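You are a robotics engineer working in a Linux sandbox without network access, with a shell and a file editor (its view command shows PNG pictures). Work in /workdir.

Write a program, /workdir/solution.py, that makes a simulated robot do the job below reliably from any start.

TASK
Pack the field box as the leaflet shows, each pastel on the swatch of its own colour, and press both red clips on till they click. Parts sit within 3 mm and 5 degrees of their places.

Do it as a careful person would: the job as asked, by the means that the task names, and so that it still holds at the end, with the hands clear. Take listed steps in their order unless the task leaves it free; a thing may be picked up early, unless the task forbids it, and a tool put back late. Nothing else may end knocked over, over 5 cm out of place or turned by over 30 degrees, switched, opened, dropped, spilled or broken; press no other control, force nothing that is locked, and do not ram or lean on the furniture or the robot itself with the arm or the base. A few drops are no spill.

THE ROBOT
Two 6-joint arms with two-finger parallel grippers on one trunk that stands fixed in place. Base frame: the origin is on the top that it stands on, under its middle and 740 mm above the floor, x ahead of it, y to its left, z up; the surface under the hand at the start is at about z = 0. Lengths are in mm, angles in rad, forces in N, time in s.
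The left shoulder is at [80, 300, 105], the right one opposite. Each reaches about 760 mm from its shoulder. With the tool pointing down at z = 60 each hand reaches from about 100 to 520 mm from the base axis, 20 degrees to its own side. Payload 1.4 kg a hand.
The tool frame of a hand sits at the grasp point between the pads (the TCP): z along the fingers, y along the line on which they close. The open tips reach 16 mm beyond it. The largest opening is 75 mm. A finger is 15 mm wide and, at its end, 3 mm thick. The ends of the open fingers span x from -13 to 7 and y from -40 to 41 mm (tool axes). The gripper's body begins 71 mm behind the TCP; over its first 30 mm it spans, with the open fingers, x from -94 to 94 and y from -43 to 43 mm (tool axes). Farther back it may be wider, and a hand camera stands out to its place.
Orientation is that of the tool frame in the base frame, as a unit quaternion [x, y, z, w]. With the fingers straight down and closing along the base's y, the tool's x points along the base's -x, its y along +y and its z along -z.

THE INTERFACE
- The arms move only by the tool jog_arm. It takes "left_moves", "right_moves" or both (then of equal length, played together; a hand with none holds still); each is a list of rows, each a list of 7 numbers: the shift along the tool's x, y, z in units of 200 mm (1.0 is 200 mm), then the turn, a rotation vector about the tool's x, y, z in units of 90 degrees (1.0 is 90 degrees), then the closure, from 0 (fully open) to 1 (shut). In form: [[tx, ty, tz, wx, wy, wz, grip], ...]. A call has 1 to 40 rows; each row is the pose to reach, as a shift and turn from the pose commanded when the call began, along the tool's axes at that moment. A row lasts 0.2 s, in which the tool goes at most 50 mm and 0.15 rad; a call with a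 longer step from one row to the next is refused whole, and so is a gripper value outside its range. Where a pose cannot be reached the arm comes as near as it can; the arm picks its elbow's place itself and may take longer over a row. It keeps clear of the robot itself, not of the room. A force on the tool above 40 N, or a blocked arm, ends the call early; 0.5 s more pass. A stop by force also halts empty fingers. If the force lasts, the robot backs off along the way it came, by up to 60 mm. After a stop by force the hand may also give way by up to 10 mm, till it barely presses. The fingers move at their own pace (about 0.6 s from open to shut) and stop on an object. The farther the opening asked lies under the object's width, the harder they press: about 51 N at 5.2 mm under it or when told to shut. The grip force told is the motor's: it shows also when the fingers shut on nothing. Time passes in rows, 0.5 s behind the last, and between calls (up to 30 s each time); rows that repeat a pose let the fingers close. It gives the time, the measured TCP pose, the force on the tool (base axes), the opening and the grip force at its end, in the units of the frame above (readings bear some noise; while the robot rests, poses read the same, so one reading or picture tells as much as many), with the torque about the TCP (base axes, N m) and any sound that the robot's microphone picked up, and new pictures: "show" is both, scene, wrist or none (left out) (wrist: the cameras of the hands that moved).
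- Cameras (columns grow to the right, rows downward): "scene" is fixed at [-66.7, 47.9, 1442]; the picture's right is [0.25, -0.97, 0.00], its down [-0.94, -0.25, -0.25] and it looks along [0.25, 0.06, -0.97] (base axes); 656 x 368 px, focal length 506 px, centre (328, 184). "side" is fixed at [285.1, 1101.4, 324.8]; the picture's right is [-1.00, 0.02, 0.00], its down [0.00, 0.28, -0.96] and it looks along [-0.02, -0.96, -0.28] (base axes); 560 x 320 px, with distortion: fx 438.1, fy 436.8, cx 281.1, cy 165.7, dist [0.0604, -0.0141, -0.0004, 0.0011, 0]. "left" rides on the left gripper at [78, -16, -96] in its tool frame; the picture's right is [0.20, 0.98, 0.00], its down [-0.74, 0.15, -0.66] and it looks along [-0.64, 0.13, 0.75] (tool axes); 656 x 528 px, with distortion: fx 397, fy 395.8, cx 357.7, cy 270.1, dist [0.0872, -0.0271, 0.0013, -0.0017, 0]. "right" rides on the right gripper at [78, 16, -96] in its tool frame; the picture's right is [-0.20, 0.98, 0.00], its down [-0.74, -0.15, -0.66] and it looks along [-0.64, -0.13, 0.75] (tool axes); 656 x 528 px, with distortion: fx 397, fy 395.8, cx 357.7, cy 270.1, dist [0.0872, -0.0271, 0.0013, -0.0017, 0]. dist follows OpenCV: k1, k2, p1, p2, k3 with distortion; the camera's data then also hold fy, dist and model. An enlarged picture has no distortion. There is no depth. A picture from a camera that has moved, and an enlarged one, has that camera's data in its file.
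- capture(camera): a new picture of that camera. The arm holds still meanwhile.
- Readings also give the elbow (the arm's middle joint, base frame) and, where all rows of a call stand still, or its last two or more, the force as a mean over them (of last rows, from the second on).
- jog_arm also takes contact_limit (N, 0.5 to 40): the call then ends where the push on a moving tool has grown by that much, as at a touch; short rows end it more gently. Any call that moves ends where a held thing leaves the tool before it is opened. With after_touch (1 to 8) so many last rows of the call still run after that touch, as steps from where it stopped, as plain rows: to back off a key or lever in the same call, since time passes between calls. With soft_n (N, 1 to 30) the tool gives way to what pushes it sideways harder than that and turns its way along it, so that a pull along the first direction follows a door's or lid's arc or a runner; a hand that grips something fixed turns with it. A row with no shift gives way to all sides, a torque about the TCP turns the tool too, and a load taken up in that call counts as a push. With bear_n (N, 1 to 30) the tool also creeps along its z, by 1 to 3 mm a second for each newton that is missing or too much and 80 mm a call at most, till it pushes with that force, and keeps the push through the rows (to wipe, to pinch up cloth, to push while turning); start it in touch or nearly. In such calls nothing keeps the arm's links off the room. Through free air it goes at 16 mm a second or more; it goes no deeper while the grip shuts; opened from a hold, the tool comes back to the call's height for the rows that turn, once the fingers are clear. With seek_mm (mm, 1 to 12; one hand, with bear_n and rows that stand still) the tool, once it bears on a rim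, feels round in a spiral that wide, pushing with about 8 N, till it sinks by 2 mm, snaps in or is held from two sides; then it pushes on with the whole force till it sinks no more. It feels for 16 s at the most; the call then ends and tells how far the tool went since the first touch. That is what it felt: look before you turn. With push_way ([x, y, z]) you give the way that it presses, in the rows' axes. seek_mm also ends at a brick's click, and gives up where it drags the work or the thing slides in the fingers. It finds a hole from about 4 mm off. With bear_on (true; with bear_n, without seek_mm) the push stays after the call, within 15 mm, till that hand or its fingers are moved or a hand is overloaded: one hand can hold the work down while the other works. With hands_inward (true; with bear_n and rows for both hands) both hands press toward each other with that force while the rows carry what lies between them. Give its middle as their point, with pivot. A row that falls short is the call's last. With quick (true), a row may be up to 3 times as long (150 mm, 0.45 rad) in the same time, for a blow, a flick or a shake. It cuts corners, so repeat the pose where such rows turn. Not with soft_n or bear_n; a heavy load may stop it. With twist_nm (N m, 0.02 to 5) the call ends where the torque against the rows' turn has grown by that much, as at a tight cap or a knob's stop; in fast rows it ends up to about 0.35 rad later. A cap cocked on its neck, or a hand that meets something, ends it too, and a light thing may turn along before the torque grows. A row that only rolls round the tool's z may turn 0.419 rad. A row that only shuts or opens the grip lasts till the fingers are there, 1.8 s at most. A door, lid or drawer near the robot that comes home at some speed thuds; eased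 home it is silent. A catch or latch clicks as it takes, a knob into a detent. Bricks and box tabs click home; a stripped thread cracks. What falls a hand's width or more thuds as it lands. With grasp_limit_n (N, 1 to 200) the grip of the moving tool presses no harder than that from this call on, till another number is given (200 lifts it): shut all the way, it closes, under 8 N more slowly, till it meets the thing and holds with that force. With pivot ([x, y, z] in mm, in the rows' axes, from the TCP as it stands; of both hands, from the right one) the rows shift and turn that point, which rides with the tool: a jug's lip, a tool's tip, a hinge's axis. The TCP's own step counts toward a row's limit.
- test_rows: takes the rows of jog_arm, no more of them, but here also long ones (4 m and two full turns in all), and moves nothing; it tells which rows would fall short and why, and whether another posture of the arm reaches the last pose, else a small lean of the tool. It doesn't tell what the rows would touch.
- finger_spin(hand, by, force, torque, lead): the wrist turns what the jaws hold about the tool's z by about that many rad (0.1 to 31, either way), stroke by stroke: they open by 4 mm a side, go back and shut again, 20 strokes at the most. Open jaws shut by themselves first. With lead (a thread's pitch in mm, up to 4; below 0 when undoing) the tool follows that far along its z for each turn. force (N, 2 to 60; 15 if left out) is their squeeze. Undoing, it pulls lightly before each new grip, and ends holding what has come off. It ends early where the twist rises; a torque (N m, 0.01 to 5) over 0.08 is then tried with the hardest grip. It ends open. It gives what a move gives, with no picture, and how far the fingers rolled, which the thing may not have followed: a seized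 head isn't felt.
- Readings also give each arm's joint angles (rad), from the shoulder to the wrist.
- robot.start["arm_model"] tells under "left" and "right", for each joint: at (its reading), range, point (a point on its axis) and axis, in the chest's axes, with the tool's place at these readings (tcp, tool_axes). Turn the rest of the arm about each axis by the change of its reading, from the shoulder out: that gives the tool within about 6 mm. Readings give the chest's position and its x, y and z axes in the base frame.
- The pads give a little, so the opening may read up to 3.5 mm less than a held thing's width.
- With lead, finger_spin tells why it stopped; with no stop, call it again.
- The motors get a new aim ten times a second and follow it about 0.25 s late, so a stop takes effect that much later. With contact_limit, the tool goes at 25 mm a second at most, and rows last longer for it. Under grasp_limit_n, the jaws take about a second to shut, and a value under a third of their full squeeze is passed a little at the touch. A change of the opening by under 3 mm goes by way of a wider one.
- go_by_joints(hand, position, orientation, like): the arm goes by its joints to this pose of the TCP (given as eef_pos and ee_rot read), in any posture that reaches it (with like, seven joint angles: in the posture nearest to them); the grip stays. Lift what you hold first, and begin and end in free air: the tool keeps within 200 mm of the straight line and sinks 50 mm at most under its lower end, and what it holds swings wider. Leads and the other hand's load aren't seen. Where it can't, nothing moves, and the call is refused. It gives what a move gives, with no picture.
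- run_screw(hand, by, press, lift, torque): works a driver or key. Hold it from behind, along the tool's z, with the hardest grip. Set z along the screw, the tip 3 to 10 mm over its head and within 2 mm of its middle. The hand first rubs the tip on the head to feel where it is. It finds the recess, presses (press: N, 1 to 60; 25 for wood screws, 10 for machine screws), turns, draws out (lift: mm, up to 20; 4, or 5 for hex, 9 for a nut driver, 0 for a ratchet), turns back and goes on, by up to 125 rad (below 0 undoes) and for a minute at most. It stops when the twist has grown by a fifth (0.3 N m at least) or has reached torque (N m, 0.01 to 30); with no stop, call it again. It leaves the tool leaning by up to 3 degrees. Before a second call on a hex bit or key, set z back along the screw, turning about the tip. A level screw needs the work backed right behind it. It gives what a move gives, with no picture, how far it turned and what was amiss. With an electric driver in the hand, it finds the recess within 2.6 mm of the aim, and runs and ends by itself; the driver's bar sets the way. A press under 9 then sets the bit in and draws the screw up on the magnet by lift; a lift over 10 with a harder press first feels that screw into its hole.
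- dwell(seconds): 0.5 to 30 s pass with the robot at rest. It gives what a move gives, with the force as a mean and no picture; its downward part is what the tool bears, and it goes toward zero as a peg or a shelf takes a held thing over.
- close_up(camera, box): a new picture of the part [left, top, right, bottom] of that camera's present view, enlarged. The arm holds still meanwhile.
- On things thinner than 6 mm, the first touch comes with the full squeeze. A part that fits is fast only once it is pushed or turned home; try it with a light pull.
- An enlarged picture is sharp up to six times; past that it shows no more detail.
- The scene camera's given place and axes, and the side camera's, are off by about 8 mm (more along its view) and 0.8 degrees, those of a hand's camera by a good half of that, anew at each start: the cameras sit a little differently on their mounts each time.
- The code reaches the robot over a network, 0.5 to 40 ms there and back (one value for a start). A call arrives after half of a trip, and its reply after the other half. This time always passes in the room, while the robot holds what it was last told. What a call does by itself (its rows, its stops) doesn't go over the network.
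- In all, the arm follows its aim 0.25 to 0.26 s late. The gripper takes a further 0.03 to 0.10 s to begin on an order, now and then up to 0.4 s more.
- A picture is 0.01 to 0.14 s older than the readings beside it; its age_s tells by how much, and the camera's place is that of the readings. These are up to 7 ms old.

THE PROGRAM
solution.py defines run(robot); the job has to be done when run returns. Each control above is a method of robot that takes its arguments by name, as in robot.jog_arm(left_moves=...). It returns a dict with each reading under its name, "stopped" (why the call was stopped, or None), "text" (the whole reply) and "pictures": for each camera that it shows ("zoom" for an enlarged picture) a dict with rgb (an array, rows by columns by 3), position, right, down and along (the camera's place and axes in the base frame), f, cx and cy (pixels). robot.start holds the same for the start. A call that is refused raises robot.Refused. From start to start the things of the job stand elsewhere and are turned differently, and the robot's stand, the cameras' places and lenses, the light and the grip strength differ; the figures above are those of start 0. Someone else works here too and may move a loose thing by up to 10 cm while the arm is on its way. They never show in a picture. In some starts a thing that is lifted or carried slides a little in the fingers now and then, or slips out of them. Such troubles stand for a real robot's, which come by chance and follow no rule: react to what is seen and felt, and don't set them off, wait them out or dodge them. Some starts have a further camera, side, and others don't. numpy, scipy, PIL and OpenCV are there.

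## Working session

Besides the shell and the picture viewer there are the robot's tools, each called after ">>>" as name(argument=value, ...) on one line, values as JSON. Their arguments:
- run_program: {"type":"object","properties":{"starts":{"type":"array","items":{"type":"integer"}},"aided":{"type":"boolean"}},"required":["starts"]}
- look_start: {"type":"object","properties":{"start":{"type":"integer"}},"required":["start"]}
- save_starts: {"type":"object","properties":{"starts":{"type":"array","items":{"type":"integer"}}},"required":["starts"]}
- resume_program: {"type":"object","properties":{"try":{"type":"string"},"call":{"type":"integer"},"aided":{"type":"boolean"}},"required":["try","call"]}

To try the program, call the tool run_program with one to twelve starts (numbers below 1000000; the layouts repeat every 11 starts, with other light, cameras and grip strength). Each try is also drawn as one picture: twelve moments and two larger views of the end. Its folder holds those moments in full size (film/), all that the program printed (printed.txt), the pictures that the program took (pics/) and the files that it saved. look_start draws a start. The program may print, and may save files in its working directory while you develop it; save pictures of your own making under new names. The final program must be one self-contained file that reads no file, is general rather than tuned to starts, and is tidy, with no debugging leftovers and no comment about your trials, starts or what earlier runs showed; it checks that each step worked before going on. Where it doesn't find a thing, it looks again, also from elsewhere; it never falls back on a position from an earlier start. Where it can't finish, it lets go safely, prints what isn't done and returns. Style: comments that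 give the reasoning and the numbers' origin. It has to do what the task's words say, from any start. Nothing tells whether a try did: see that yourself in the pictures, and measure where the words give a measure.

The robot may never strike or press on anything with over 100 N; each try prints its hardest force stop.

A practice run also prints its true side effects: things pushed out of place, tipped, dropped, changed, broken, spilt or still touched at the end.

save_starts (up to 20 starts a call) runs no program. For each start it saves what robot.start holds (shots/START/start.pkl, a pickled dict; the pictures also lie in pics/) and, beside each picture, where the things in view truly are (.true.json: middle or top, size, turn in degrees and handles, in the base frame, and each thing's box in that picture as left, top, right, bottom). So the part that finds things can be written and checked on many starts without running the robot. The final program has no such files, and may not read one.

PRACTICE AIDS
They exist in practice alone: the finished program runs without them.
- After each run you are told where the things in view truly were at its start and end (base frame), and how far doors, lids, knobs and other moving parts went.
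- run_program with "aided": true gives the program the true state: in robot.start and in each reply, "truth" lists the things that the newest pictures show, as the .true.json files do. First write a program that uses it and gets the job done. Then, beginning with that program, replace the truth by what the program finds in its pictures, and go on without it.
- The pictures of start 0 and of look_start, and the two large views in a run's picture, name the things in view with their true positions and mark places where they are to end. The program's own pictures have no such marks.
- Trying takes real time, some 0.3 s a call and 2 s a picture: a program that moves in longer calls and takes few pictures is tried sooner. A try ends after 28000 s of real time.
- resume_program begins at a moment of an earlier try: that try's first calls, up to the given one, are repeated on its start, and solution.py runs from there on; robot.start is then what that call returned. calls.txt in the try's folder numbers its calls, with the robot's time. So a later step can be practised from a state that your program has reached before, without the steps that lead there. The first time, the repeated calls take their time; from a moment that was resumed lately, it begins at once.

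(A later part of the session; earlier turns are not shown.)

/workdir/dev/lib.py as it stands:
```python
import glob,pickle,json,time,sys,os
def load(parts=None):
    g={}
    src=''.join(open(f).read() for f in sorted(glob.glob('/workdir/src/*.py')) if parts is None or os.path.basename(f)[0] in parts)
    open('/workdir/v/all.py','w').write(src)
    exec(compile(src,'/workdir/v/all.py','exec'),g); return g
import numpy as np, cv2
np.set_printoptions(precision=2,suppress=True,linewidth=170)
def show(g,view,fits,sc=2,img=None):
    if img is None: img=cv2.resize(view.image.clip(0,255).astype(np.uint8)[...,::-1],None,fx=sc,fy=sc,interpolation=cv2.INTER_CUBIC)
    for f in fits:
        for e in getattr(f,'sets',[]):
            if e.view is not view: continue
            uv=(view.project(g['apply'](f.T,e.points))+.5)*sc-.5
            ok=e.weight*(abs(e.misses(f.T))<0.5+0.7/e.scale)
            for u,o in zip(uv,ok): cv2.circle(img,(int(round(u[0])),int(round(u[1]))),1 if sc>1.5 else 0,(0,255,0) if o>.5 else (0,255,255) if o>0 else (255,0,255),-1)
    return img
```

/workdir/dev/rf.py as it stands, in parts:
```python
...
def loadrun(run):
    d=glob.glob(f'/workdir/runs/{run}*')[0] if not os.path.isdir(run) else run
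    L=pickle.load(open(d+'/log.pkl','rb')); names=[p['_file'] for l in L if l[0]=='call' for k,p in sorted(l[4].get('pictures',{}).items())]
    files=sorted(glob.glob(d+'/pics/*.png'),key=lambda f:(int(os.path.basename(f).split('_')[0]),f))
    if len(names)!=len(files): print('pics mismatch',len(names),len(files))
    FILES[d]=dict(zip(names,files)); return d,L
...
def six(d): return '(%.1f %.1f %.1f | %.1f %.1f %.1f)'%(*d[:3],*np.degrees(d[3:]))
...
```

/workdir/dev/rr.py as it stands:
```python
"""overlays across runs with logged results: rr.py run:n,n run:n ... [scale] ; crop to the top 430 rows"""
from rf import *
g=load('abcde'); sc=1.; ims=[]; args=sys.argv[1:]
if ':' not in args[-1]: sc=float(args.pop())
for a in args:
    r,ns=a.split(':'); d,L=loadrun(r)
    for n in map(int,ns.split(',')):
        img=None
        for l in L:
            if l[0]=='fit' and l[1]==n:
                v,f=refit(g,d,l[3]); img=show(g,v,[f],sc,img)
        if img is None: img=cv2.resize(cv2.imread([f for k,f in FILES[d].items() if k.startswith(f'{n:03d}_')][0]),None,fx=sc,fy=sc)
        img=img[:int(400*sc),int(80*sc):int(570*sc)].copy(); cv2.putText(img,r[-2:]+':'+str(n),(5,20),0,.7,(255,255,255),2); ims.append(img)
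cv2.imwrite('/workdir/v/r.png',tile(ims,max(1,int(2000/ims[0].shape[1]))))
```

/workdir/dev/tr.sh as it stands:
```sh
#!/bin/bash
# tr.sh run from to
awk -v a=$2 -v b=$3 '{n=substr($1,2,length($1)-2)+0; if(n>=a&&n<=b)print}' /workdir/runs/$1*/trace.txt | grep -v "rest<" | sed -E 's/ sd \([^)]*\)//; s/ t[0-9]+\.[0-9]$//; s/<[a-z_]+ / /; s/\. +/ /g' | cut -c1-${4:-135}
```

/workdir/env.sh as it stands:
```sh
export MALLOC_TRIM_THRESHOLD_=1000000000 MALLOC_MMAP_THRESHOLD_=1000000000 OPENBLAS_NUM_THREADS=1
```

```bash
cd /workdir; cat runs/025_start22/printed.txt | cut -c1-200
```

```text
relax [299.7, 248.3, 69.6] F [-1.9, 0.6, 1.4] w 49.3   
pop+snap [298.6, 249.6, 69.7] F [-1.4, 0.4, -0.1] w 49.2   
pop+snap+pop [298.4, 250.3, 85.8] F [0.4, 0.9, -0.6] w 49.2 HEARD 'pop'  
rest [297.3, 251.4, 70.4] F [-0.9, 0.1, 1.5] w 49.2  [([294.0, 249.0, 50.0], 1, [32.0, 68.0])] 
open [298.0, 251.1, 69.5] F [0.2, -0.4, 0.0] w 69.0   
aside [298.0, 251.0, 69.5] F [0.4, -0.2, 0.5] w 69.0   
press [298.6, 250.5, 67.9] F [0.6, 2.5, 14.3] w 69.0 HEARD 'snap' [([294.0, 250.0, 49.0], 0, [32.0, 66.0])] 
harder [298.5, 251.1, 66.8] F [-0.7, 4.3, 23.0] w 69.0   
shear [298.3, 251.0, 66.5] F [-1.9, 5.6, 24.8] w 69.1   
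back [297.9, 248.7, 79.9] F [-0.4, 0.5, -1.6] w 69.1  [([294.0, 250.0, 49.0], 0, [32.0, 66.0])] 
in [299.3, 248.5, 71.4] F [-0.4, 0.5, 0.4] w 69.1   
shut [297.2, 249.1, 70.5] F [0.8, 0.2, -0.3] w 49.0   
shut [297.2, 249.0, 70.5] F [-1.1, 0.6, 0.5] w 49.0   
pull [297.4, 247.6, 88.5] F [0.6, 0.0, -1.1] w 49.0 HEARD 'pop'  
rest [297.6, 249.0, 71.6] F [0.1, 0.9, 0.9] w 49.0  [([294.0, 249.0, 50.0], 0, [33.0, 67.0])] 
open [297.3, 248.3, 71.0] F [0.1, 1.0, -0.3] w 68.9   
aside [297.4, 243.3, 70.3] F [-0.6, -0.8, -0.4] w 68.9   
press [299.4, 243.2, 67.6] F [-0.2, 1.9, 11.4] w 68.9 HEARD 'snap' [([294.0, 250.0, 49.0], 0, [32.0, 66.0])] 
harder [299.0, 243.5, 66.9] F [-0.6, 4.0, 23.0] w 68.9   
shear [298.8, 243.7, 66.8] F [-2.0, 6.3, 23.4] w 68.9   
back [298.0, 241.7, 80.6] F [-0.4, 0.8, -2.0] w 68.9  [([294.0, 250.0, 49.0], 0, [32.0, 66.0])] 
in [299.6, 247.3, 72.6] F [0.2, 0.6, 0.5] w 68.9   
shut [297.8, 248.5, 71.5] F [0.8, -0.1, 1.9] w 49.1   
shut [297.8, 248.5, 71.5] F [0.1, -0.5, 1.2] w 49.1   
pull [297.6, 247.5, 88.4] F [-0.2, -0.6, -0.3] w 49.1 HEARD 'pop'  
rest [297.6, 248.0, 72.6] F [-0.3, 0.3, 0.8] w 49.1  [([295.0, 250.0, 50.0], 0, [33.0, 67.0])] 
open [297.6, 248.1, 72.3] F [0.9, 0.1, 0.6] w 69.0   
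aside [298.6, 254.5, 71.8] F [-0.1, -1.0, -0.3] w 69.0   
press [299.3, 253.9, 67.6] F [0.4, 2.5, 11.4] w 69.0 HEARD 'snap' [([294.0, 250.0, 49.0], 0, [32.0, 66.0])] 
harder [298.9, 254.4, 66.9] F [-0.4, 4.2, 22.0] w 69.0   
shear [298.8, 254.4, 67.0] F [-2.0, 6.4, 22.8] w 69.0   
back [297.7, 253.5, 81.1] F [-0.8, 0.8, -0.5] w 69.0  [([294.0, 250.0, 49.0], 0, [32.0, 66.0])] 
in [299.4, 247.7, 73.2] F [1.3, -0.1, -0.8] w 69.0   
shut [297.6, 249.0, 72.9] F [1.1, 0.9, 2.8] w 48.9   
shut [297.6, 249.0, 72.9] F [0.3, 0.0, 2.1] w 48.9   
pull [297.9, 248.2, 89.2] F [0.6, 0.8, -0.5] w 48.9 HEARD 'pop'  
rest [297.6, 248.7, 74.1] F [-0.3, 1.0, 0.0] w 48.9  [([295.0, 249.0, 50.0], 0, [33.0, 67.0])] 
open [298.1, 249.0, 73.6] F [-0.4, 0.2, 0.0] w 68.9   
aside [295.9, 248.8, 72.4] F [0.6, 0.3, 0.5] w 68.9   
press [295.4, 249.0, 67.3] F [1.7, 1.4, 11.8] w 68.9 HEARD 'snap' [([295.0, 250.0, 49.0], 0, [32.0, 66.0])] 
harder [295.3, 249.2, 67.0] F [-0.7, 4.9, 22.5] w 68.9   
shear [295.1, 249.4, 67.0] F [-1.1, 6.0, 22.5] w 69.0   
back [294.7, 247.9, 82.6] F [-1.3, 1.3, -0.5] w 68.9  [([295.0, 250.0, 49.0], 0, [32.0, 66.0])] 
in [299.9, 247.5, 74.2] F [-0.2, -0.1, -0.8] w 68.9   
shut [298.0, 248.0, 73.6] F [0.3, -0.3, 1.3] w 49.2   
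shut [297.9, 247.9, 73.6] F [0.8, 0.6, 2.0] w 49.2   
pull [297.6, 247.4, 90.4] F [0.1, 0.4, -0.6] w 49.2 HEARD 'pop'  
rest [298.2, 248.6, 74.6] F [0.6, 0.7, 1.1] w 49.2  [([295.0, 250.0, 50.0], 1, [32.0, 68.0])] 
```

```bash
cd /workdir; dev/tr.sh 019_start28 52 82 175
```

```text
[53] l grip None at [282 253 46.] w14.3 f0
[54] l rise n3 at [281 252 85.] err (-1.3 -0.6 -0.2 | 0.1 -0.2 -0.1) F [ 0 0 -0.] w14.3 t180
[55] l inspect n22 at [306 252 86.] err (-0.4 -0.5 0.5 | -0.1 -0.0 -0.0) F [-0 0 0.] w75.0 t186
[55]   fit see_box sup 0.92 n1084 d (-0.6 1.3 0.2 | -0.1 -0.3 0.1)
[55]   fit inspect sup 1.00 n104 d (0.1 -0.0 0.4 | 0.3 -0.1 0.2)
[55]   fit inspect sup 1.00 n104 d (0.5 0.0 1.2 | 1.2 -0.1 0.2)
[55] SEATED divider 1 0.4
[55] PACK divider 2
[56] CHOOSE divider 2 left at [452 121 8.] side 0 pitch 0 cost 0.0 open 20 room 4.5
[57] l approach n19 at [450 146 87.] err (0.0 0.0 0.5 | 0.1 -0.1 -0.1) F [ 2 -0 0.] w20.2 t191
[57]   fit sight sup 0.88 n82 d (0.5 1.0 -0.2 | -0.4 -0.3 -0.2)
[58] l close_in n10 at [450 146 60.] err (-0.9 -0.1 -0.6 | 0.2 0.1 0.0) F [ 0 -0 -0.] w20.2 t193
[58]   fit sight sup 0.67 n90 d (-0.0 -0.9 0.6 | -0.6 -0.4 -0.1)
[59] l close_in n12 at [451 147 39.] err (1.0 0.9 0.4 | -0.2 -0.1 0.1) F [ 1 0 -1.] w20.2 t196
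[61] l grip 30 at [451 147 40.] w5.4 f34
[63] l insert n27 at [283 161 103.] err (-1.4 -0.0 -0.2 | 0.0 0.0 -0.1) F [ 1 0 -0.] w5.4 t206
[63]   fit fit_within sup 1.00 n60 d (-1.1 -0.0 -0.0 | -0.3 0.6 0.0)
[63]   fit see_box sup 0.85 n1456 d (1.0 -1.7 0.7 | 0.1 0.0 -0.3)
[63]   fit see_box sup 0.85 n1457 d (0.9 -1.7 4.7 | 0.1 0.0 -0.3)
[63]   fit see_box sup 0.85 n1456 d (0.9 -1.7 0.7 | 0.1 0.0 -0.3)
[63]   fit see_box sup 0.85 n1454 d (1.0 -1.7 -3.3 | 0.1 0.0 -0.3)
[64] l lower n10 at [285 160 85.] err (1.3 0.2 0.1 | 0.1 0.1 0.0) F [0 0 1.] w5.4 t210
[64]   fit fit_within sup 0.98 n60 d (-1.0 -0.1 0.2 | -0.3 0.6 0.0)
[64]   fit see_box sup 0.89 n1274 d (0.3 0.4 0.7 | 0.1 -0.0 0.2)
[65] l lower n17 at [286 159 66.] err (2.4 -0.7 19.1 | -0.7 -1.6 -0.2) F [ 4 0 14.] w5.4 t215
[65]   fit fit_within sup 0.83 n58 d (-0.9 -0.1 0.8 | -0.6 1.8 -0.9)
[65]   fit see_box sup 0.91 n1138 d (0.4 -0.1 -0.4 | 0.0 0.1 -0.1)
[65] LOWER divider 2 4.1 20.3
[67] l grip None at [284 160 51.] w14.3 f0
[68] l rise n3 at [283 160 84.] err (-1.0 1.2 -1.9 | 0.1 -0.0 -0.2) F [-1 0 -1.] w14.3 t218
[69] l inspect n22 at [306 155 85.] err (-2.4 -4.9 -0.2 | -1.3 0.4 0.3) F [-1 -1 0.] w74.8 t224
[69]   fit see_box sup 0.84 n776 d (-2.2 1.6 -0.5 | -0.0 -0.4 0.2)
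[69]   fit see_box sup 0.85 n775 d (-2.2 1.7 3.2 | -0.0 -0.6 0.2)
[69]   fit see_box sup 0.85 n774 d (-2.2 1.7 -0.7 | -0.1 -0.6 0.2)
[69]   fit see_box sup 0.85 n774 d (-2.2 1.7 -4.7 | -0.1 -0.6 0.2)
[69]   fit inspect sup 0.13 n104 d (0.2 0.1 0.1 | -0.2 -0.3 -0.4)
[69]   fit inspect sup 0.98 n102 d (1.5 -1.1 13.0 | -2.1 8.3 1.6)
[69] SEATED divider 2 13.4
[69] SETBACK the divider 2 does not sit right
[78] survey box [315.2 222.4   8 ] -90.3 missing []
[78] PACK divider 2
[79] CHOOSE divider 2 left at [317 175 29.] side 0 pitch 0 cost 0.0 open 20 room 26.8
[81] l approach n40 at [297 181 107.] err (0.4 5.1 -0.4 | 1.1 -0.3 -0.3) F [ 2 -2 1.] w19.6 t256
[81]   fit sight sup 0.97 n103 d (-5.5 3.9 1.0 | 2.3 0.9 -2.7)
[82] l close_in n9 at [292 180 86.] err (-0.2 0.3 -1.1 | 0.3 0.0 -0.3) F [-1 0 -1.] w19.6 t259
[82]   fit sight sup 0.90 n113 d (-0.7 -0.6 0.8 | 0.1 0.8 -0.1)
```

```bash
cd /workdir; dev/tr.sh 019_start26 346 428 150 | grep -v "rest<\|  fit "
```

```text
[346] l rise n3 at [300 246 102.] err (-0.3 0.7 -0.8 | 0.6 -0.2 0.2) F [-0 1 0.] w57.8 t995
[346] PACK clip 2
[349] CHOOSE clip 2 right at [ 317 -184 7.] side 90 pitch 0 cost 0.0 open 64 room 18.4
[350] r approach n24 at [ 315 -185 102.] err (-1.2 -0.7 -1.0 | -0.0 -0.1 -0.0) F [-1 -1 -1.] w64.1 t1009
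[351] r close_in n10 at [ 311 -184 62.] err (0.5 -0.1 0.2 | -0.1 -0.1 0.0) F [-0 -0 -0.] w64.1 t1012
[352] r close_in n11 at [ 311 -183 44.] err (0.7 -0.4 0.6 | -0.1 -0.2 -0.2) F [ 0 0 -1.] w64.1 t1014
[354] r grip 45 at [ 311 -183 44.] w49.1 f44
[355] r set_down n22 at [ 159 -215 125.] err (-0.4 0.4 -0.5 | 0.0 0.2 0.2) F [1 0 0.] w49.1 t1023
[356] r set_down n10 at [ 161 -215 39.] err (0.3 -0.0 4.2 | -0.2 -0.3 0.0) F [ 1 -0 6.] w49.1 t1025
[358] r grip None at [ 163 -215 38.] w58.0 f0
[359] r rise n4 at [ 161 -216 100.] err (0.4 -1.2 -1.7 | -0.3 0.2 -0.1) F [-1 1 1.] w58.0 t1028
[360] CHOOSE clip 2 right at [ 160 -215 0.] side 90 pitch 0 cost 0.0 open 64 room 4.4
[361] r approach n9 at [ 160 -215 102.] err (0.7 0.1 -0.2 | 0.2 -0.1 -0.0) F [-0 0 0.] w64.2 t1031
[362] r close_in n10 at [ 159 -214 57.] err (-1.7 0.1 0.2 | 0.0 0.0 0.2) F [ 0 1 -0.] w64.2 t1033
[363] r close_in n11 at [ 160 -215 38.] err (0.4 -0.7 0.3 | -0.0 0.0 0.0) F [ 0 -0 0.] w64.2 t1036
[365] r grip 45 at [ 160 -214 38.] w49.2 f41
[366] r set_down n12 at [ 160 -215 125.] err (0.8 0.1 -0.6 | -0.1 0.0 -0.3) F [0 1 0.] w49.2 t1043
[367] r set_down n10 at [ 159 -214 39.] err (0.7 0.6 4.9 | 0.3 0.0 -0.2) F [-0 1 5.] w49.2 t1045
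[369] r grip None at [ 159 -214 36.] w58.2 f0
[370] r rise n4 at [ 157 -216 101.] err (-1.5 -0.8 -1.7 | -0.1 0.3 0.0) F [-1 -1 -2.] w58.2 t1048
[371] CHOOSE clip 2 right at [ 160 -215 0.] side 90 pitch 0 cost 0.0 open 64 room 4.4
[372] r approach n9 at [ 159 -215 102.] err (-0.1 -0.1 -0.3 | -0.2 0.1 0.1) F [0 0 1.] w64.0 t1051
[373] r close_in n10 at [ 161 -215 57.] err (0.8 0.6 0.9 | 0.1 -0.4 0.1) F [ 0 -0 -1.] w64.0 t1053
[374] r close_in n11 at [ 159 -213 38.] err (-1.2 -0.1 -0.9 | 0.1 0.4 -0.0) F [ 0 -0 -1.] w64.0 t1056
[376] r grip 45 at [ 159 -213 38.] w49.2 f43
[377] r set_down n12 at [ 159 -216 125.] err (0.7 -0.5 0.5 | -0.3 -0.0 -0.1) F [ 1 -0 -0.] w49.2 t1062
[378] r set_down n10 at [ 159 -214 39.] err (0.5 0.8 4.9 | 0.3 -0.3 -0.3) F [1 1 5.] w49.2 t1065
[380] r grip None at [ 158 -215 37.] w57.9 f0
[381] r rise n4 at [ 158 -215 101.] err (-0.6 -0.1 -1.2 | 0.2 -0.2 0.1) F [-0 -1 0.] w58.2 t1068
[382] CHOOSE clip 2 right at [ 160 -215 0.] side 90 pitch 0 cost 0.0 open 64 room 4.4
[383] r approach n9 at [ 159 -215 102.] err (-0.5 0.0 -0.2 | 0.1 -0.1 0.1) F [ 0 1 -0.] w63.9 t1070
[384] r close_in n10 at [ 160 -214 57.] err (0.5 0.7 0.6 | 0.3 0.0 -0.0) F [-1 0 -1.] w63.9 t1073
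[385] r close_in n11 at [ 158 -214 37.] err (-1.0 -0.3 -0.7 | -0.3 0.1 -0.3) F [-0 -0 -0.] w63.9 t1076
[387] r grip 45 at [ 159 -214 38.] w49.3 f43
[388] r set_down n12 at [ 159 -215 124.] err (0.2 -0.1 -0.5 | -0.2 -0.2 0.1) F [ 0 -1 -1.] w49.3 t1082
[389] r set_down n10 at [ 159 -214 39.] err (1.1 0.6 5.3 | 0.4 -0.1 0.3) F [0 2 5.] w49.3 t1085
[391] r grip None at [ 159 -215 37.] w58.0 f0
[392] r rise n4 at [ 158 -216 101.] err (-0.1 -0.5 -1.4 | 0.3 0.1 0.3) F [ 1 -0 -1.] w58.0 t1088
[392] SETBACK no grip on the clip 2 serves to pack it
[399] survey box [299.1 198.7   8.4] -90.8 missing []
[399] PACK clip 2
[400] CHOOSE clip 2 right at [ 166 -214 0.] side 90 pitch 0 cost 0.0 open 64 room 6.0
[402] r approach n28 at [ 164 -213 103.] err (0.2 -0.2 0.2 | 0.3 0.1 0.2) F [0 1 0.] w63.9 t1112
[403] r close_in n10 at [ 161 -212 57.] err (-0.2 0.2 0.8 | -0.2 0.0 0.0) F [ 1 -0 0.] w63.9 t1115
[404] r close_in n11 at [ 160 -211 38.] err (0.3 0.3 -0.3 | -0.0 -0.1 -0.1) F [ 1 -1 0.] w63.9 t1118
[406] r grip 45 at [ 160 -211 38.] w49.2 f41
[408] r set_down n27 at [161 144 129.] err (1.7 -0.6 -2.2 | -0.2 0.0 -0.2) F [0 0 1.] w49.2 t1127
[409] r set_down n11 at [159 146 40.] err (-0.6 1.1 7.0 | 0.6 0.0 0.2) F [2 4 3.] w49.2 t1130
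[411] r grip None at [159 147 41.] w58.0 f0
[412] r rise n4 at [159 144 102.] err (-0.5 -1.1 -0.3 | 0.0 -0.0 0.2) F [1 3 0.] w58.0 t1133
[415] CHOOSE clip 2 left at [160 145 0.] side 90 pitch 0 cost 0.0 open 64 room 19.3
[417] l approach n45 at [159 146 102.] err (0.4 0.5 0.1 | 0.1 -0.2 -0.0) F [-0 0 -0.] w63.9 t1151
[418] l close_in n10 at [161 146 59.] err (0.2 0.1 -0.3 | 0.1 -0.1 -0.0) F [ 0 1 -0.] w63.9 t1153
[419] l close_in n11 at [161 145 40.] err (0.0 -0.7 0.1 | -0.2 -0.1 0.1) F [-0 -0 -0.] w63.9 t1156
[421] l grip 45 at [161 145 40.] w49.2 f41
[423] l insert n28 at [298 154 126.] err (-0.5 0.5 0.0 | -0.0 0.1 -0.2) F [-1 1 -1.] w49.2 t1165
[424] l lower n11 at [299 155 91.] err (-1.1 0.5 -0.2 | 0.2 0.1 0.1) F [-0 -1 -0.] w49.2 t1168
[425] l lower n9 at [301 153 91.] err (0.7 -0.2 -0.1 | -0.3 0.1 0.2) F [-1 -0 -0.] w49.2 t1171
[426] l lower n13 at [300 153 73.] err (0.3 -0.1 3.5 | 0.3 0.2 0.0) F [-0 -1 2.] w49.2 t1174
[426] LOWER clip 2 0.9 1.6
[427] l press n7 at [300 154 71.] err (0.1 0.6 13.5 | 0.3 -0.2 0.0) F [-0 -1 10.] w49.2 t1176 HEARD snap
[428] l press n3 at [300 154 71.] err (-0.1 1.0 2.0 | 0.3 -0.2 0.1) F [-1 0 -1.] w49.2 t1178
```

```bash
cd /workdir/dev; . ../env.sh; python3 rr.py 019_start28:64,65,69 019_start27:63,64,65 1.3; cd ..; dev/tr.sh 019_start27 60 70 150;  dev/tr.sh 019_start28 69 78 150 | grep -v "  fit"; grep -h "LOWER divider\|LOWER cover\|MISSED cover\|MISSED div" runs/019*/trace.txt | awk '{print $3,$NF}' | sort -k1,1 -k2n | awk '{printf "%s %s, ", substr($1,1,1),$2}'
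```

```text
[60] l grip 30 at [441 143 39.] w5.3 f30
[62] l insert n27 at [275 160 101.] err (-0.1 0.2 0.1 | 0.1 0.2 0.1) F [-1 0 -0.] w5.9 t196
[62]   fit fit_within sup 0.91 n57 d (-1.2 -0.1 0.4 | -0.4 1.5 -0.3)
[62]   fit see_box sup 0.80 n1450 d (1.3 -1.9 0.7 | -0.1 -0.2 -0.3)
[62]   fit see_box sup 0.80 n1451 d (1.3 -1.9 4.7 | -0.1 -0.2 -0.3)
[62]   fit see_box sup 0.80 n1450 d (1.3 -1.9 0.8 | -0.1 -0.2 -0.3)
[62]   fit see_box sup 0.80 n1449 d (1.3 -1.9 -3.2 | -0.1 -0.2 -0.3)
[63] l lower n10 at [274 159 82.] err (0.5 -0.0 0.0 | 0.1 -0.1 0.1) F [ 0 1 -0.] w5.9 t201
[63]   fit fit_within sup 0.96 n57 d (-1.2 -0.1 0.8 | -0.4 1.6 -0.3)
[63]   fit see_box sup 0.84 n1280 d (0.1 0.4 0.4 | -0.1 -0.1 0.2)
[64] l lower n17 at [275 158 63.] err (1.3 -0.5 18.1 | -1.0 -1.1 -0.0) F [-2 1 13.] w5.9 t206
[64]   fit fit_within sup 0.69 n57 d (-0.6 0.0 1.4 | -1.1 2.2 -1.0)
[64]   fit fit_within sup 0.90 n57 d (-5.4 -0.2 1.6 | 0.0 11.6 -0.4)
[64]   fit see_box sup 0.84 n1119 d (0.7 -0.7 -0.7 | -0.2 0.0 -0.1)
[64] MISSED divider 2 2.6 30.5
[65] l lower n11 at [273 159 76.] err (-0.5 0.6 -0.2 | -0.0 0.2 -0.0) F [-0 -0 -1.] w5.9 t209
[65]   fit fit_within sup 0.81 n57 d (-0.4 -0.3 0.1 | -0.1 1.9 -0.3)
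[65]   fit see_box sup 0.83 n1253 d (-0.6 1.3 0.5 | 0.0 -0.1 0.1)
[66] l lower n9 at [274 159 76.] err (-0.6 -0.3 -0.1 | -0.2 -0.1 -0.2) F [-0 0 -0.] w5.9 t212
[66]   fit fit_within sup 0.83 n57 d (-0.4 -0.3 -0.0 | -0.1 1.8 -0.3)
[66]   fit see_box sup 0.83 n1221 d (-0.4 0.2 0.2 | 0.0 -0.1 0.0)
[67] l lower n17 at [276 158 46.] err (1.4 -1.0 7.0 | -0.2 -0.2 -0.2) F [-0 0 4.] w5.9 t216
[67]   fit fit_within sup 0.71 n56 d (0.4 0.2 0.2 | 1.1 0.3 -0.4)
[67]   fit fit_within sup 0.72 n57 d (0.5 0.2 -0.1 | 1.1 0.4 -0.5)
[67]   fit see_box sup 0.85 n1072 d (0.3 -0.2 0.2 | 0.1 0.0 0.2)
[67] LOWER divider 2 2.5 7.9
[69] l grip None at [276 157 46.] w14.5 f0
[70] l rise n3 at [273 160 86.] err (-1.2 0.9 -0.4 | 0.1 0.2 0.1) F [ 0 0 -2.] w14.5 t220
[69] l inspect n22 at [306 155 85.] err (-2.4 -4.9 -0.2 | -1.3 0.4 0.3) F [-1 -1 0.] w74.8 t224
[69] SEATED divider 2 13.4
[69] SETBACK the divider 2 does not sit right
[78] survey box [315.2 222.4   8 ] -90.3 missing []
[78] PACK divider 2
c -0.6, c -0.6, c -0.2, c -0.2, c -0.1, c -0.1, c -0.1, c -0.1, c -0.0, c 0.0, c 0.1, c 0.3, c 0.3, c 0.3, c 0.5, c 0.5, c 0.6, c 0.6, c 0.6, c 0.6, c 0.7, c 0.7, c 0.8, c 0.8, c 0.8, c 0.8, c 0.9, c 1.0, c 1.2, c 1.3, c 1.4, c 1.7, c 2.2, d -0.2, d 0.0, d 0.5, d 0.7, d 0.8, d 0.9, d 1.4, d 1.5, d 1.8, d 1.9, d 3.1, d 3.2, d 3.3, d 3.3, d 3.8, d 4.4, d 4.6, d 4.8, d 5.4, d 5.8, d 6.1, d 7.9, d 20.3, d 30.5, 
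```

View /workdir/v/r.png

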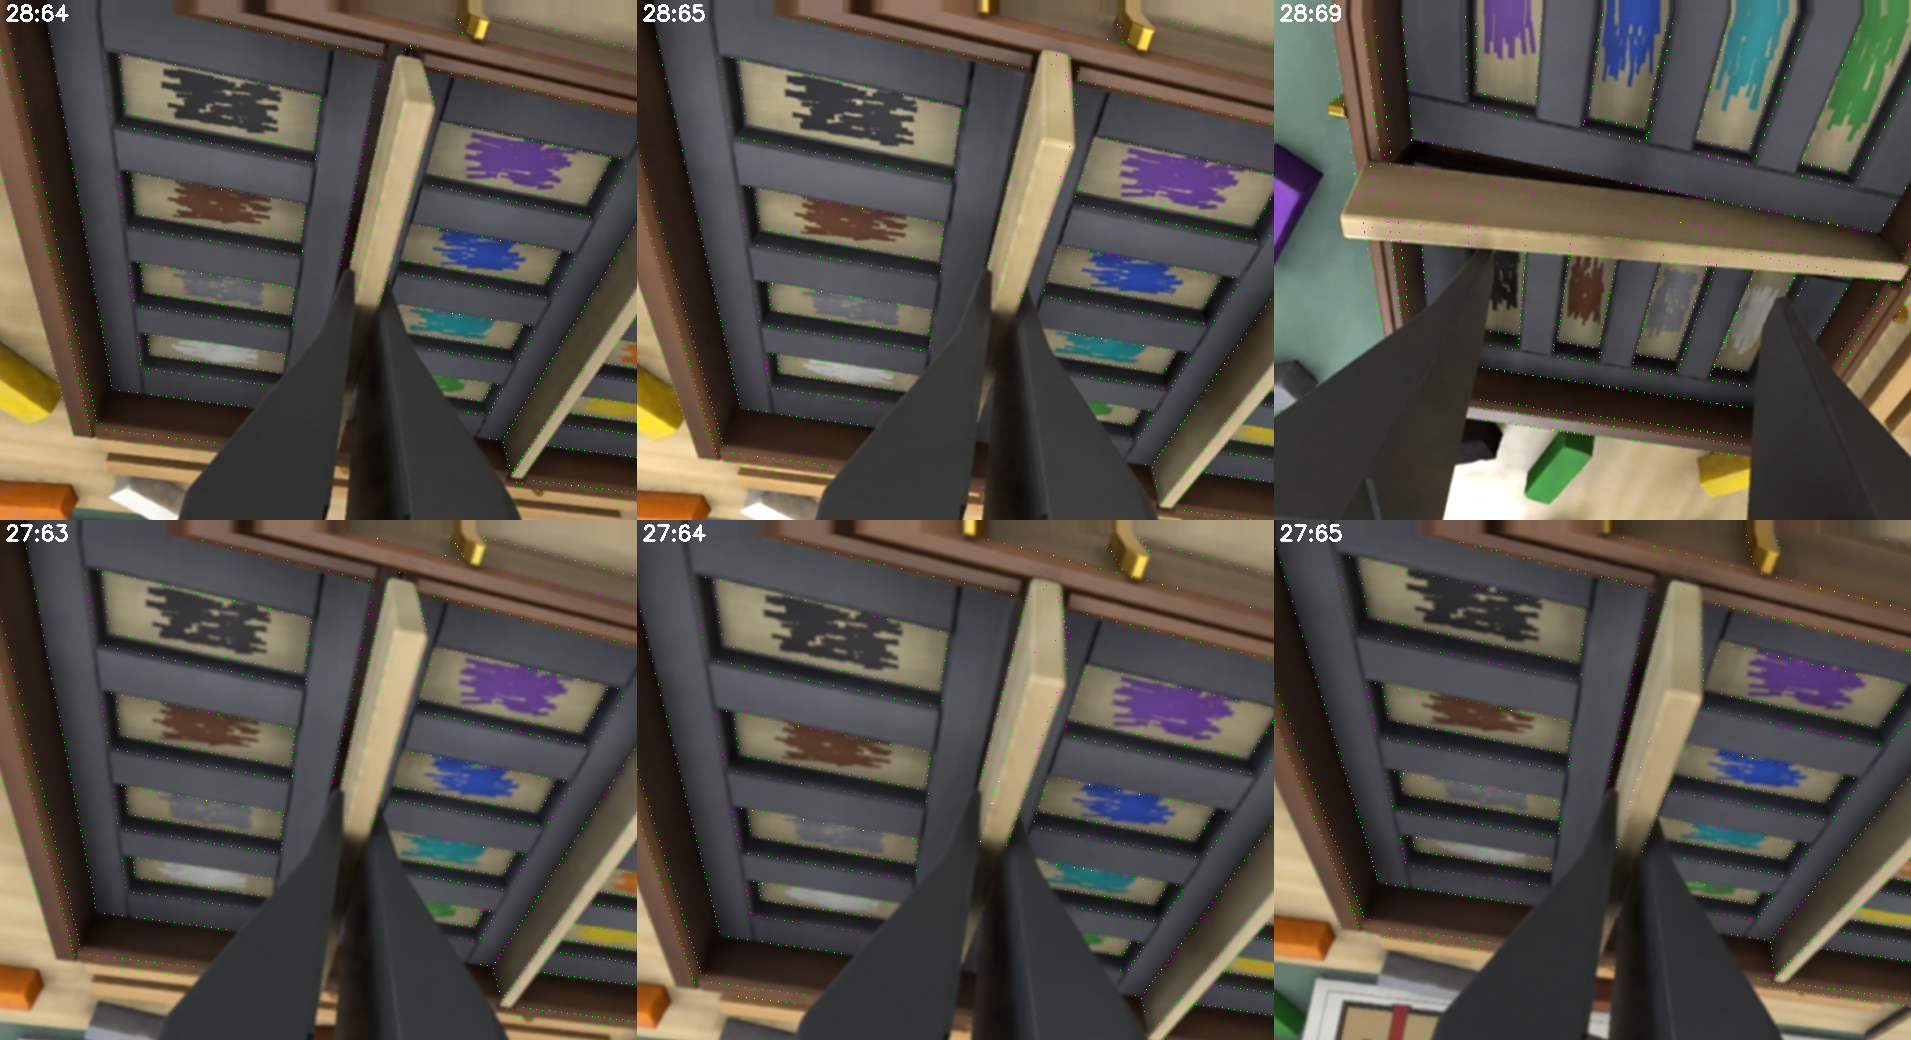

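```bash
cd /workdir/dev; . ../env.sh; cat > t61.py <<'E'
from rf import *
import re
g=load('abcde')
pose,turn,inv,gap,spread=[g[k] for k in 'pose turn inv gap spread'.split()]
for r in range(22,33):
    d,L=loadrun(f'019_start{r}')
    tr=open(d+'/trace.txt').read()
    for m in re.finditer(r'\[(\d+)\] (LOWER|MISSED) divider (\d) (\S+) (\S+)',tr):
        n=int(m[1]); out=[]
        for k in (n-1,n):
            H=[l[3] for l in L if l[0]=='fit' and l[1]==k and 'see_load' in l[2]][0]; B=[l[3] for l in L if l[0]=='fit' and l[1]==k and 'see_box' in l[2]][0]
            seat=B['out']@pose(((-46,46)[int(m[3])-1],0,8))@turn(z=90)
            cam=np.sign((inv(seat)@H['T'])[0,3]); P=inv(seat)@H['out']
            end=g['apply'](P,[cam*78*np.sign(P[0,0]),0,0]); far=g['apply'](P,[-cam*78*np.sign(P[0,0]),0,0])
            out.append('end x%+.1f y%+.1f z%.1f far y%+.1f z%.1f dheld %s'%(end[0]*cam-78,end[1],end[2],far[1],far[2],six(gap(H['guess'],H['out']))))
        print(r,m[2][0],m[3],out[0],'||',out[1][:40])
E
python3 t61.py; cd ..; dev/tr.sh 019_start23 140 147 170; dev/tr.sh 019_start27 117 123 170
```

```text
22 L 1 end x+0.4 y-0.0 z36.1 far y-0.5 z36.4 dheld (-0.1 0.1 0.6 | 0.0 -0.3 0.2) || end x+0.1 y+0.9 z0.3 far y+0.7 z0.8 dhel
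22 L 2 end x-0.1 y+1.0 z35.0 far y+1.2 z36.4 dheld (-1.4 0.1 0.4 | -0.1 0.4 -0.0) || end x-2.4 y+1.2 z-1.5 far y-0.4 z1.4 dhe
23 L 1 end x-0.2 y-0.6 z34.2 far y-0.0 z35.8 dheld (-0.7 -0.2 0.3 | -0.3 0.8 0.1) || end x-1.0 y+0.7 z0.9 far y+0.6 z-2.3 dhe
23 L 2 end x+0.8 y-0.1 z36.2 far y+0.7 z36.6 dheld (1.4 0.1 0.2 | 1.5 -1.4 0.8) || end x+0.3 y-0.1 z5.3 far y-0.6 z3.2 dhel
24 L 1 end x+0.2 y-0.3 z36.3 far y-0.1 z35.9 dheld (1.3 0.2 -0.8 | -0.1 0.1 0.2) || end x-0.3 y+0.6 z3.5 far y-0.4 z5.8 dhel
24 L 2 end x+0.3 y-0.1 z35.8 far y+0.1 z36.7 dheld (0.5 -0.3 -0.8 | -0.2 -1.5 0.2) || end x+0.1 y-0.1 z3.7 far y+0.3 z3.7 dhel
25 L 1 end x+0.6 y-0.2 z36.4 far y+0.1 z35.6 dheld (0.6 -0.1 1.1 | 0.3 -0.8 -0.1) || end x-2.3 y+1.4 z-1.3 far y+0.3 z1.3 dhe
25 L 2 end x+0.2 y+0.1 z35.7 far y-0.9 z35.8 dheld (2.0 -0.0 -0.2 | 0.0 -1.1 0.3) || end x-0.2 y+0.4 z3.3 far y-0.1 z0.9 dhel
26 L 1 end x+0.4 y+0.4 z35.7 far y+0.2 z35.7 dheld (-0.5 -0.2 0.3 | -0.3 0.0 -0.2) || end x-1.0 y+1.3 z-1.0 far y+0.1 z0.7 dhe
26 L 2 end x+0.5 y+0.1 z36.0 far y+0.4 z35.4 dheld (-0.3 0.0 0.1 | 0.0 -0.3 -0.0) || end x-1.4 y+1.0 z-0.3 far y-0.4 z-0.4 dh
27 L 1 end x-0.4 y+0.0 z36.3 far y+0.0 z36.5 dheld (0.4 0.2 -0.2 | 0.1 0.0 0.1) || end x-1.2 y+1.3 z1.8 far y+0.2 z4.7 dhel
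27 M 2 end x-0.1 y+0.1 z36.2 far y+0.2 z36.2 dheld (-1.2 -0.1 0.8 | -0.4 1.6 -0.3) || end x-3.2 y+0.7 z17.7 far y-1.2 z19.7 dh
27 L 2 end x+0.8 y-0.5 z35.5 far y-1.1 z35.9 dheld (-0.4 -0.3 -0.0 | -0.1 1.8 -0.3) || end x-2.3 y+0.4 z3.7 far y-1.1 z7.8 dhel
28 L 1 end x-0.8 y+0.4 z35.4 far y+0.2 z35.1 dheld (0.8 -0.1 0.4 | 0.0 0.6 0.1) || end x-1.6 y+0.9 z-0.5 far y+0.3 z0.5 dhe
28 L 2 end x-0.8 y+0.7 z35.8 far y+0.2 z35.5 dheld (-1.0 -0.1 0.2 | -0.3 0.6 0.0) || end x-3.4 y+0.6 z19.1 far y-2.2 z20.2 dh
28 L 2 end x+0.0 y-0.6 z35.4 far y-1.2 z35.1 dheld (-0.7 0.1 0.6 | -0.3 1.1 -0.0) || end x-2.2 y+1.0 z-1.2 far y+0.3 z1.8 dhe
29 L 1 end x-0.7 y+0.2 z36.1 far y+0.0 z36.5 dheld (-1.7 -0.1 0.7 | -0.0 0.6 0.2) || end x-0.4 y+0.9 z1.8 far y+0.2 z-0.6 dhe
29 L 2 end x+0.1 y-0.3 z36.4 far y-0.2 z36.9 dheld (-1.1 0.1 0.4 | -0.2 -0.7 -0.1) || end x-3.1 y+0.5 z0.0 far y+0.6 z-2.4 dhe
30 L 1 end x-0.5 y-0.2 z36.2 far y-0.3 z36.3 dheld (-2.1 0.1 -0.9 | -0.8 1.2 0.5) || end x+0.6 y-0.0 z6.1 far y-0.3 z5.7 dhel
30 L 2 end x-0.4 y-0.0 z35.9 far y-0.1 z36.1 dheld (-1.1 -0.1 -0.3 | 0.0 -0.0 0.1) || end x-2.9 y+0.5 z0.6 far y-0.4 z4.5 dhel
31 L 1 end x-0.1 y-0.1 z35.7 far y-0.8 z36.2 dheld (-2.1 0.1 0.0 | -0.3 -0.3 0.2) || end x+1.1 y+0.4 z3.3 far y-0.1 z2.5 dhel
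31 L 2 end x+0.5 y+0.7 z35.9 far y-0.2 z36.0 dheld (0.7 -0.1 -0.4 | 0.0 -0.8 0.2) || end x-1.3 y+1.6 z3.0 far y+0.2 z0.7 dhel
32 L 1 end x-0.3 y+0.7 z35.4 far y+0.4 z36.4 dheld (-1.8 0.0 0.2 | -0.1 0.2 0.3) || end x+0.6 y+0.8 z3.2 far y+0.4 z1.8 dhel
32 L 2 end x+0.3 y+0.4 z35.6 far y+0.3 z35.1 dheld (0.8 -0.2 -0.4 | 0.2 -0.6 0.2) || end x-0.5 y-0.1 z4.3 far y-0.5 z4.1 dhel
[140] l rise n3 at [356 286 86.] err (-0.8 0.8 -0.6 | 0.4 0.0 -0.1) F [-1 -0 -0.] w25.3 t431
[141] l inspect n22 at [357 285 86.] err (0.4 0.5 0.5 | -0.0 -0.2 0.1) F [ 0 -1 -0.] w74.9 t436
[141]   fit see_box sup 0.74 n538 d (-0.8 -2.2 0.1 | -0.1 0.0 -0.5)
[141]   fit see_box sup 0.73 n537 d (-0.8 -2.2 4.2 | -0.2 0.1 -0.5)
[141]   fit see_box sup 0.73 n537 d (-0.8 -2.2 0.3 | -0.3 0.1 -0.5)
[141]   fit see_box sup 0.76 n535 d (-0.8 -2.6 -2.8 | -0.5 -0.4 -0.7)
[141]   fit inspect sup 0.98 n50 d (-0.7 -0.3 -0.4 | 0.8 -0.2 0.2)
[141]   fit inspect sup 0.98 n50 d (-0.6 -0.2 -0.3 | 1.8 -0.9 -0.0)
[141] SEATED yellow pastel 1.1
[141] PACK purple pastel
[142] CHOOSE purple pastel left at [182 164 2.] side 0 pitch -10 cost 2.2 open 25 room 2.9
[143] l approach n20 at [182 165 87.] err (0.3 -0.3 0.9 | 0.3 0.0 0.0) F [-0 1 0.] w25.5 t443
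[143]   fit sight sup 1.00 n54 d (-0.7 -0.4 0.2 | 0.1 -1.1 -0.0)
[144] l close_in n10 at [181 167 41.] err (-0.2 0.4 -1.0 | 0.1 -0.0 -0.2) F [0 0 0.] w25.5 t445
[144]   fit sight sup 0.95 n75 d (-0.1 0.2 -0.3 | 1.5 -0.4 0.0)
[146] SETBACK the left arm was stopped: out of reach
[146] l close_in n11 at [181 166 34.] err (0.6 -0.7 9.0 | -0.3 0.1 -0.1) F [ 0 -0 1.] w25.5 t447
[117] CHOOSE yellow pastel left at [ 49 122 0.] side 0 pitch 0 cost 8.4 open 36 room 9.3
[119] l approach n21 at [ 49 136 90.] err (-0.2 0.1 -0.2 | 0.0 -0.0 0.2) F [-0 -0 -0.] w36.0 t358
[119]   fit sight sup 1.00 n75 d (-1.2 -2.8 2.0 | -4.0 -0.7 -0.5)
[120] l close_in n10 at [ 48 137 41.] err (-0.2 -0.2 -0.0 | -0.1 -0.0 0.1) F [ 0 -0 -0.] w36.0 t361
[120]   fit sight sup 0.99 n75 d (-0.1 -0.1 0.5 | -2.7 0.1 -0.1)
[122] SETBACK the left arm was stopped: out of reach
[122] l close_in n11 at [ 51 137 40.] err (1.4 0.1 13.8 | 0.1 -0.2 0.2) F [-0 1 0.] w36.0 t363
```

```bash
cd /workdir; for f in runs/0{0[5-9],1}*/trace.txt; do awk -v f=$(basename $(dirname $f)) '/PACK|CHOOSE/ {p=$3" "$4} /SETBACK/ && /left the|not where it was/ {print f, p, substr($0,1,90)}' $f; done; cat runs/0{0[5-9],1}*/trace.txt | awk '/CHOOSE/ {k=($4=="pastel")?$4:$3; c[k]++} END {for (k in c) print k,c[k]}'; dev/tr.sh 019_start23 356 370 150 | grep -v "fit "
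```

```text
015_start1 brown pastel [174] SETBACK the brown pastel is not where it was
015_start2 red pastel [100] SETBACK the red pastel is not where it was
015_start2 yellow pastel [146] SETBACK the yellow pastel is not where it was
015_start2 yellow pastel [162] SETBACK the yellow pastel is not where it was
015_start2 yellow pastel [332] SETBACK the yellow pastel is not where it was
015_start2 yellow pastel [349] SETBACK the yellow pastel is not where it was
015_start3 teal pastel [226] SETBACK the teal pastel is not where it was
015_start3 teal pastel [398] SETBACK the teal pastel is not where it was
015_start4 teal pastel [137] SETBACK the teal pastel is not where it was
015_start4 teal pastel [152] SETBACK the teal pastel is not where it was
015_start4 black pastel [191] SETBACK the black pastel is not where it was
016_start2 cover 2 [625] SETBACK the box is not where it was
016_start2 cover 2 [633] SETBACK the box is not where it was
016_start2 cover 2 [645] SETBACK the box is not where it was
016_start2 cover 2 [664] SETBACK the box is not where it was
016_start2 clip 1 [744] SETBACK the box is not where it was
016_start2 clip 1 [753] SETBACK the box is not where it was
016_start2 clip 1 [779] SETBACK the box is not where it was
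016_start2 clip 2 [929] SETBACK the box is not where it was
016_start2 clip 1 [955] SETBACK the box is not where it was
016_start2 clip 1 [977] SETBACK the box is not where it was
016_start2 clip 1 [1009] SETBACK the box is not where it was
016_start2 clip 1 [1038] SETBACK the box is not where it was
016_start3 clip 1 [435] SETBACK the box is not where it was
016_start3 clip 1 [444] SETBACK the box is not where it was
016_start3 clip 1 [471] SETBACK the box is not where it was
016_start3 clip 1 [494] SETBACK the box is not where it was
016_start3 clip 2 [532] SETBACK the box is not where it was
016_start3 clip 2 [540] SETBACK the box is not where it was
016_start3 clip 2 [564] SETBACK the box is not where it was
016_start3 clip 2 [588] SETBACK the box is not where it was
016_start3 clip 1 [612] SETBACK the box is not where it was
016_start3 clip 1 [619] SETBACK the box is not where it was
016_start3 clip 1 [643] SETBACK the box is not where it was
016_start3 clip 1 [671] SETBACK the box is not where it was
016_start3 clip 2 [697] SETBACK the box is not where it was
016_start3 clip 2 [705] SETBACK the box is not where it was
016_start3 clip 2 [733] SETBACK the box is not where it was
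016_start3 clip 2 [757] SETBACK the box is not where it was
016_start5 yellow pastel [176] SETBACK the yellow pastel is not where it was
016_start5 green pastel [589] SETBACK the right arm was stopped: stopped in row 8 (right hand): the held thing lef
016_start6 blue pastel [172] SETBACK the left arm was stopped: stopped in row 8 (left hand): the held thing left 
016_start6 clip 1 [541] SETBACK the box is not where it was
016_start6 clip 1 [552] SETBACK the box is not where it was
016_start6 clip 1 [582] SETBACK the box is not where it was
016_start6 clip 1 [607] SETBACK the box is not where it was
016_start6 clip 2 [633] SETBACK the box is not where it was
016_start6 clip 2 [643] SETBACK the box is not where it was
016_start6 clip 2 [667] SETBACK the box is not where it was
016_start6 clip 2 [693] SETBACK the box is not where it was
016_start6 clip 1 [719] SETBACK the box is not where it was
016_start6 clip 2 [759] SETBACK the box is not where it was
016_start6 clip 2 [767] SETBACK the box is not where it was
016_start6 clip 2 [793] SETBACK the box is not where it was
016_start6 clip 2 [819] SETBACK the box is not where it was
016_start8 pink pastel [71] SETBACK the pink pastel is not where it was
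016_start8 pink pastel [105] SETBACK the left arm was stopped: stopped in row 11 (left hand): the held thing left
016_start8 purple pastel [354] SETBACK the purple pastel is not where it was
016_start8 brown pastel [747] SETBACK the right arm was stopped: stopped in row 7 (right hand): the held thing lef
019_start23 clip 1 [359] SETBACK the clip 1 is not where it was
019_start24 black pastel [311] SETBACK the black pastel is not where it was
019_start25 orange pastel [113] SETBACK the orange pastel is not where it was
019_start27 white pastel [329] SETBACK the left arm was stopped: stopped in row 9 (left hand): the held thing left 
019_start27 white pastel [417] SETBACK the right arm was stopped: stopped in row 9 (right hand): the held thing lef
clip 87
divider 54
pastel 482
cover 56
[356] CHOOSE clip 1 left at [145 130 0.] side 90 pitch 0 cost 0.0 open 64 room 28.8
[358] l approach n32 at [144 130 101.] err (-0.0 -0.1 -0.7 | -0.2 -0.2 -0.1) F [-1 0 -1.] w64.1 t1024
[359] l close_in n10 at [146 134 58.] err (0.4 -0.2 0.2 | 0.1 -0.0 0.2) F [ 0 -0 0.] w64.1 t1027
[359] SETBACK the clip 1 is not where it was
[368] survey box [303.4 193.5   7.8] -91.8 missing []
[368] PACK clip 1
[369]   REFUSED l [128 38 38.] left hand would fall short: row 13, 14, 15, 16, 17, 18, 19, 20, 21, 22, 23, 24, 25, 26 (row 13: joint 6 at its
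[370]   REFUSED l [127 38 38.] left hand would fall short: row 13, 14, 15, 16, 17, 18, 19, 20, 21, 22, 23, 24, 25, 26 (row 13: joint 6 at itsbasename: extra operand ‘runs/007_start0’
Try 'basename --help' for more information.
awk: fatal: cannot open file `runs/00[5-9]*/trace.txt' for reading: No such file or directory
cat: 'runs/00[5-9]*/trace.txt': No such file or directory
```

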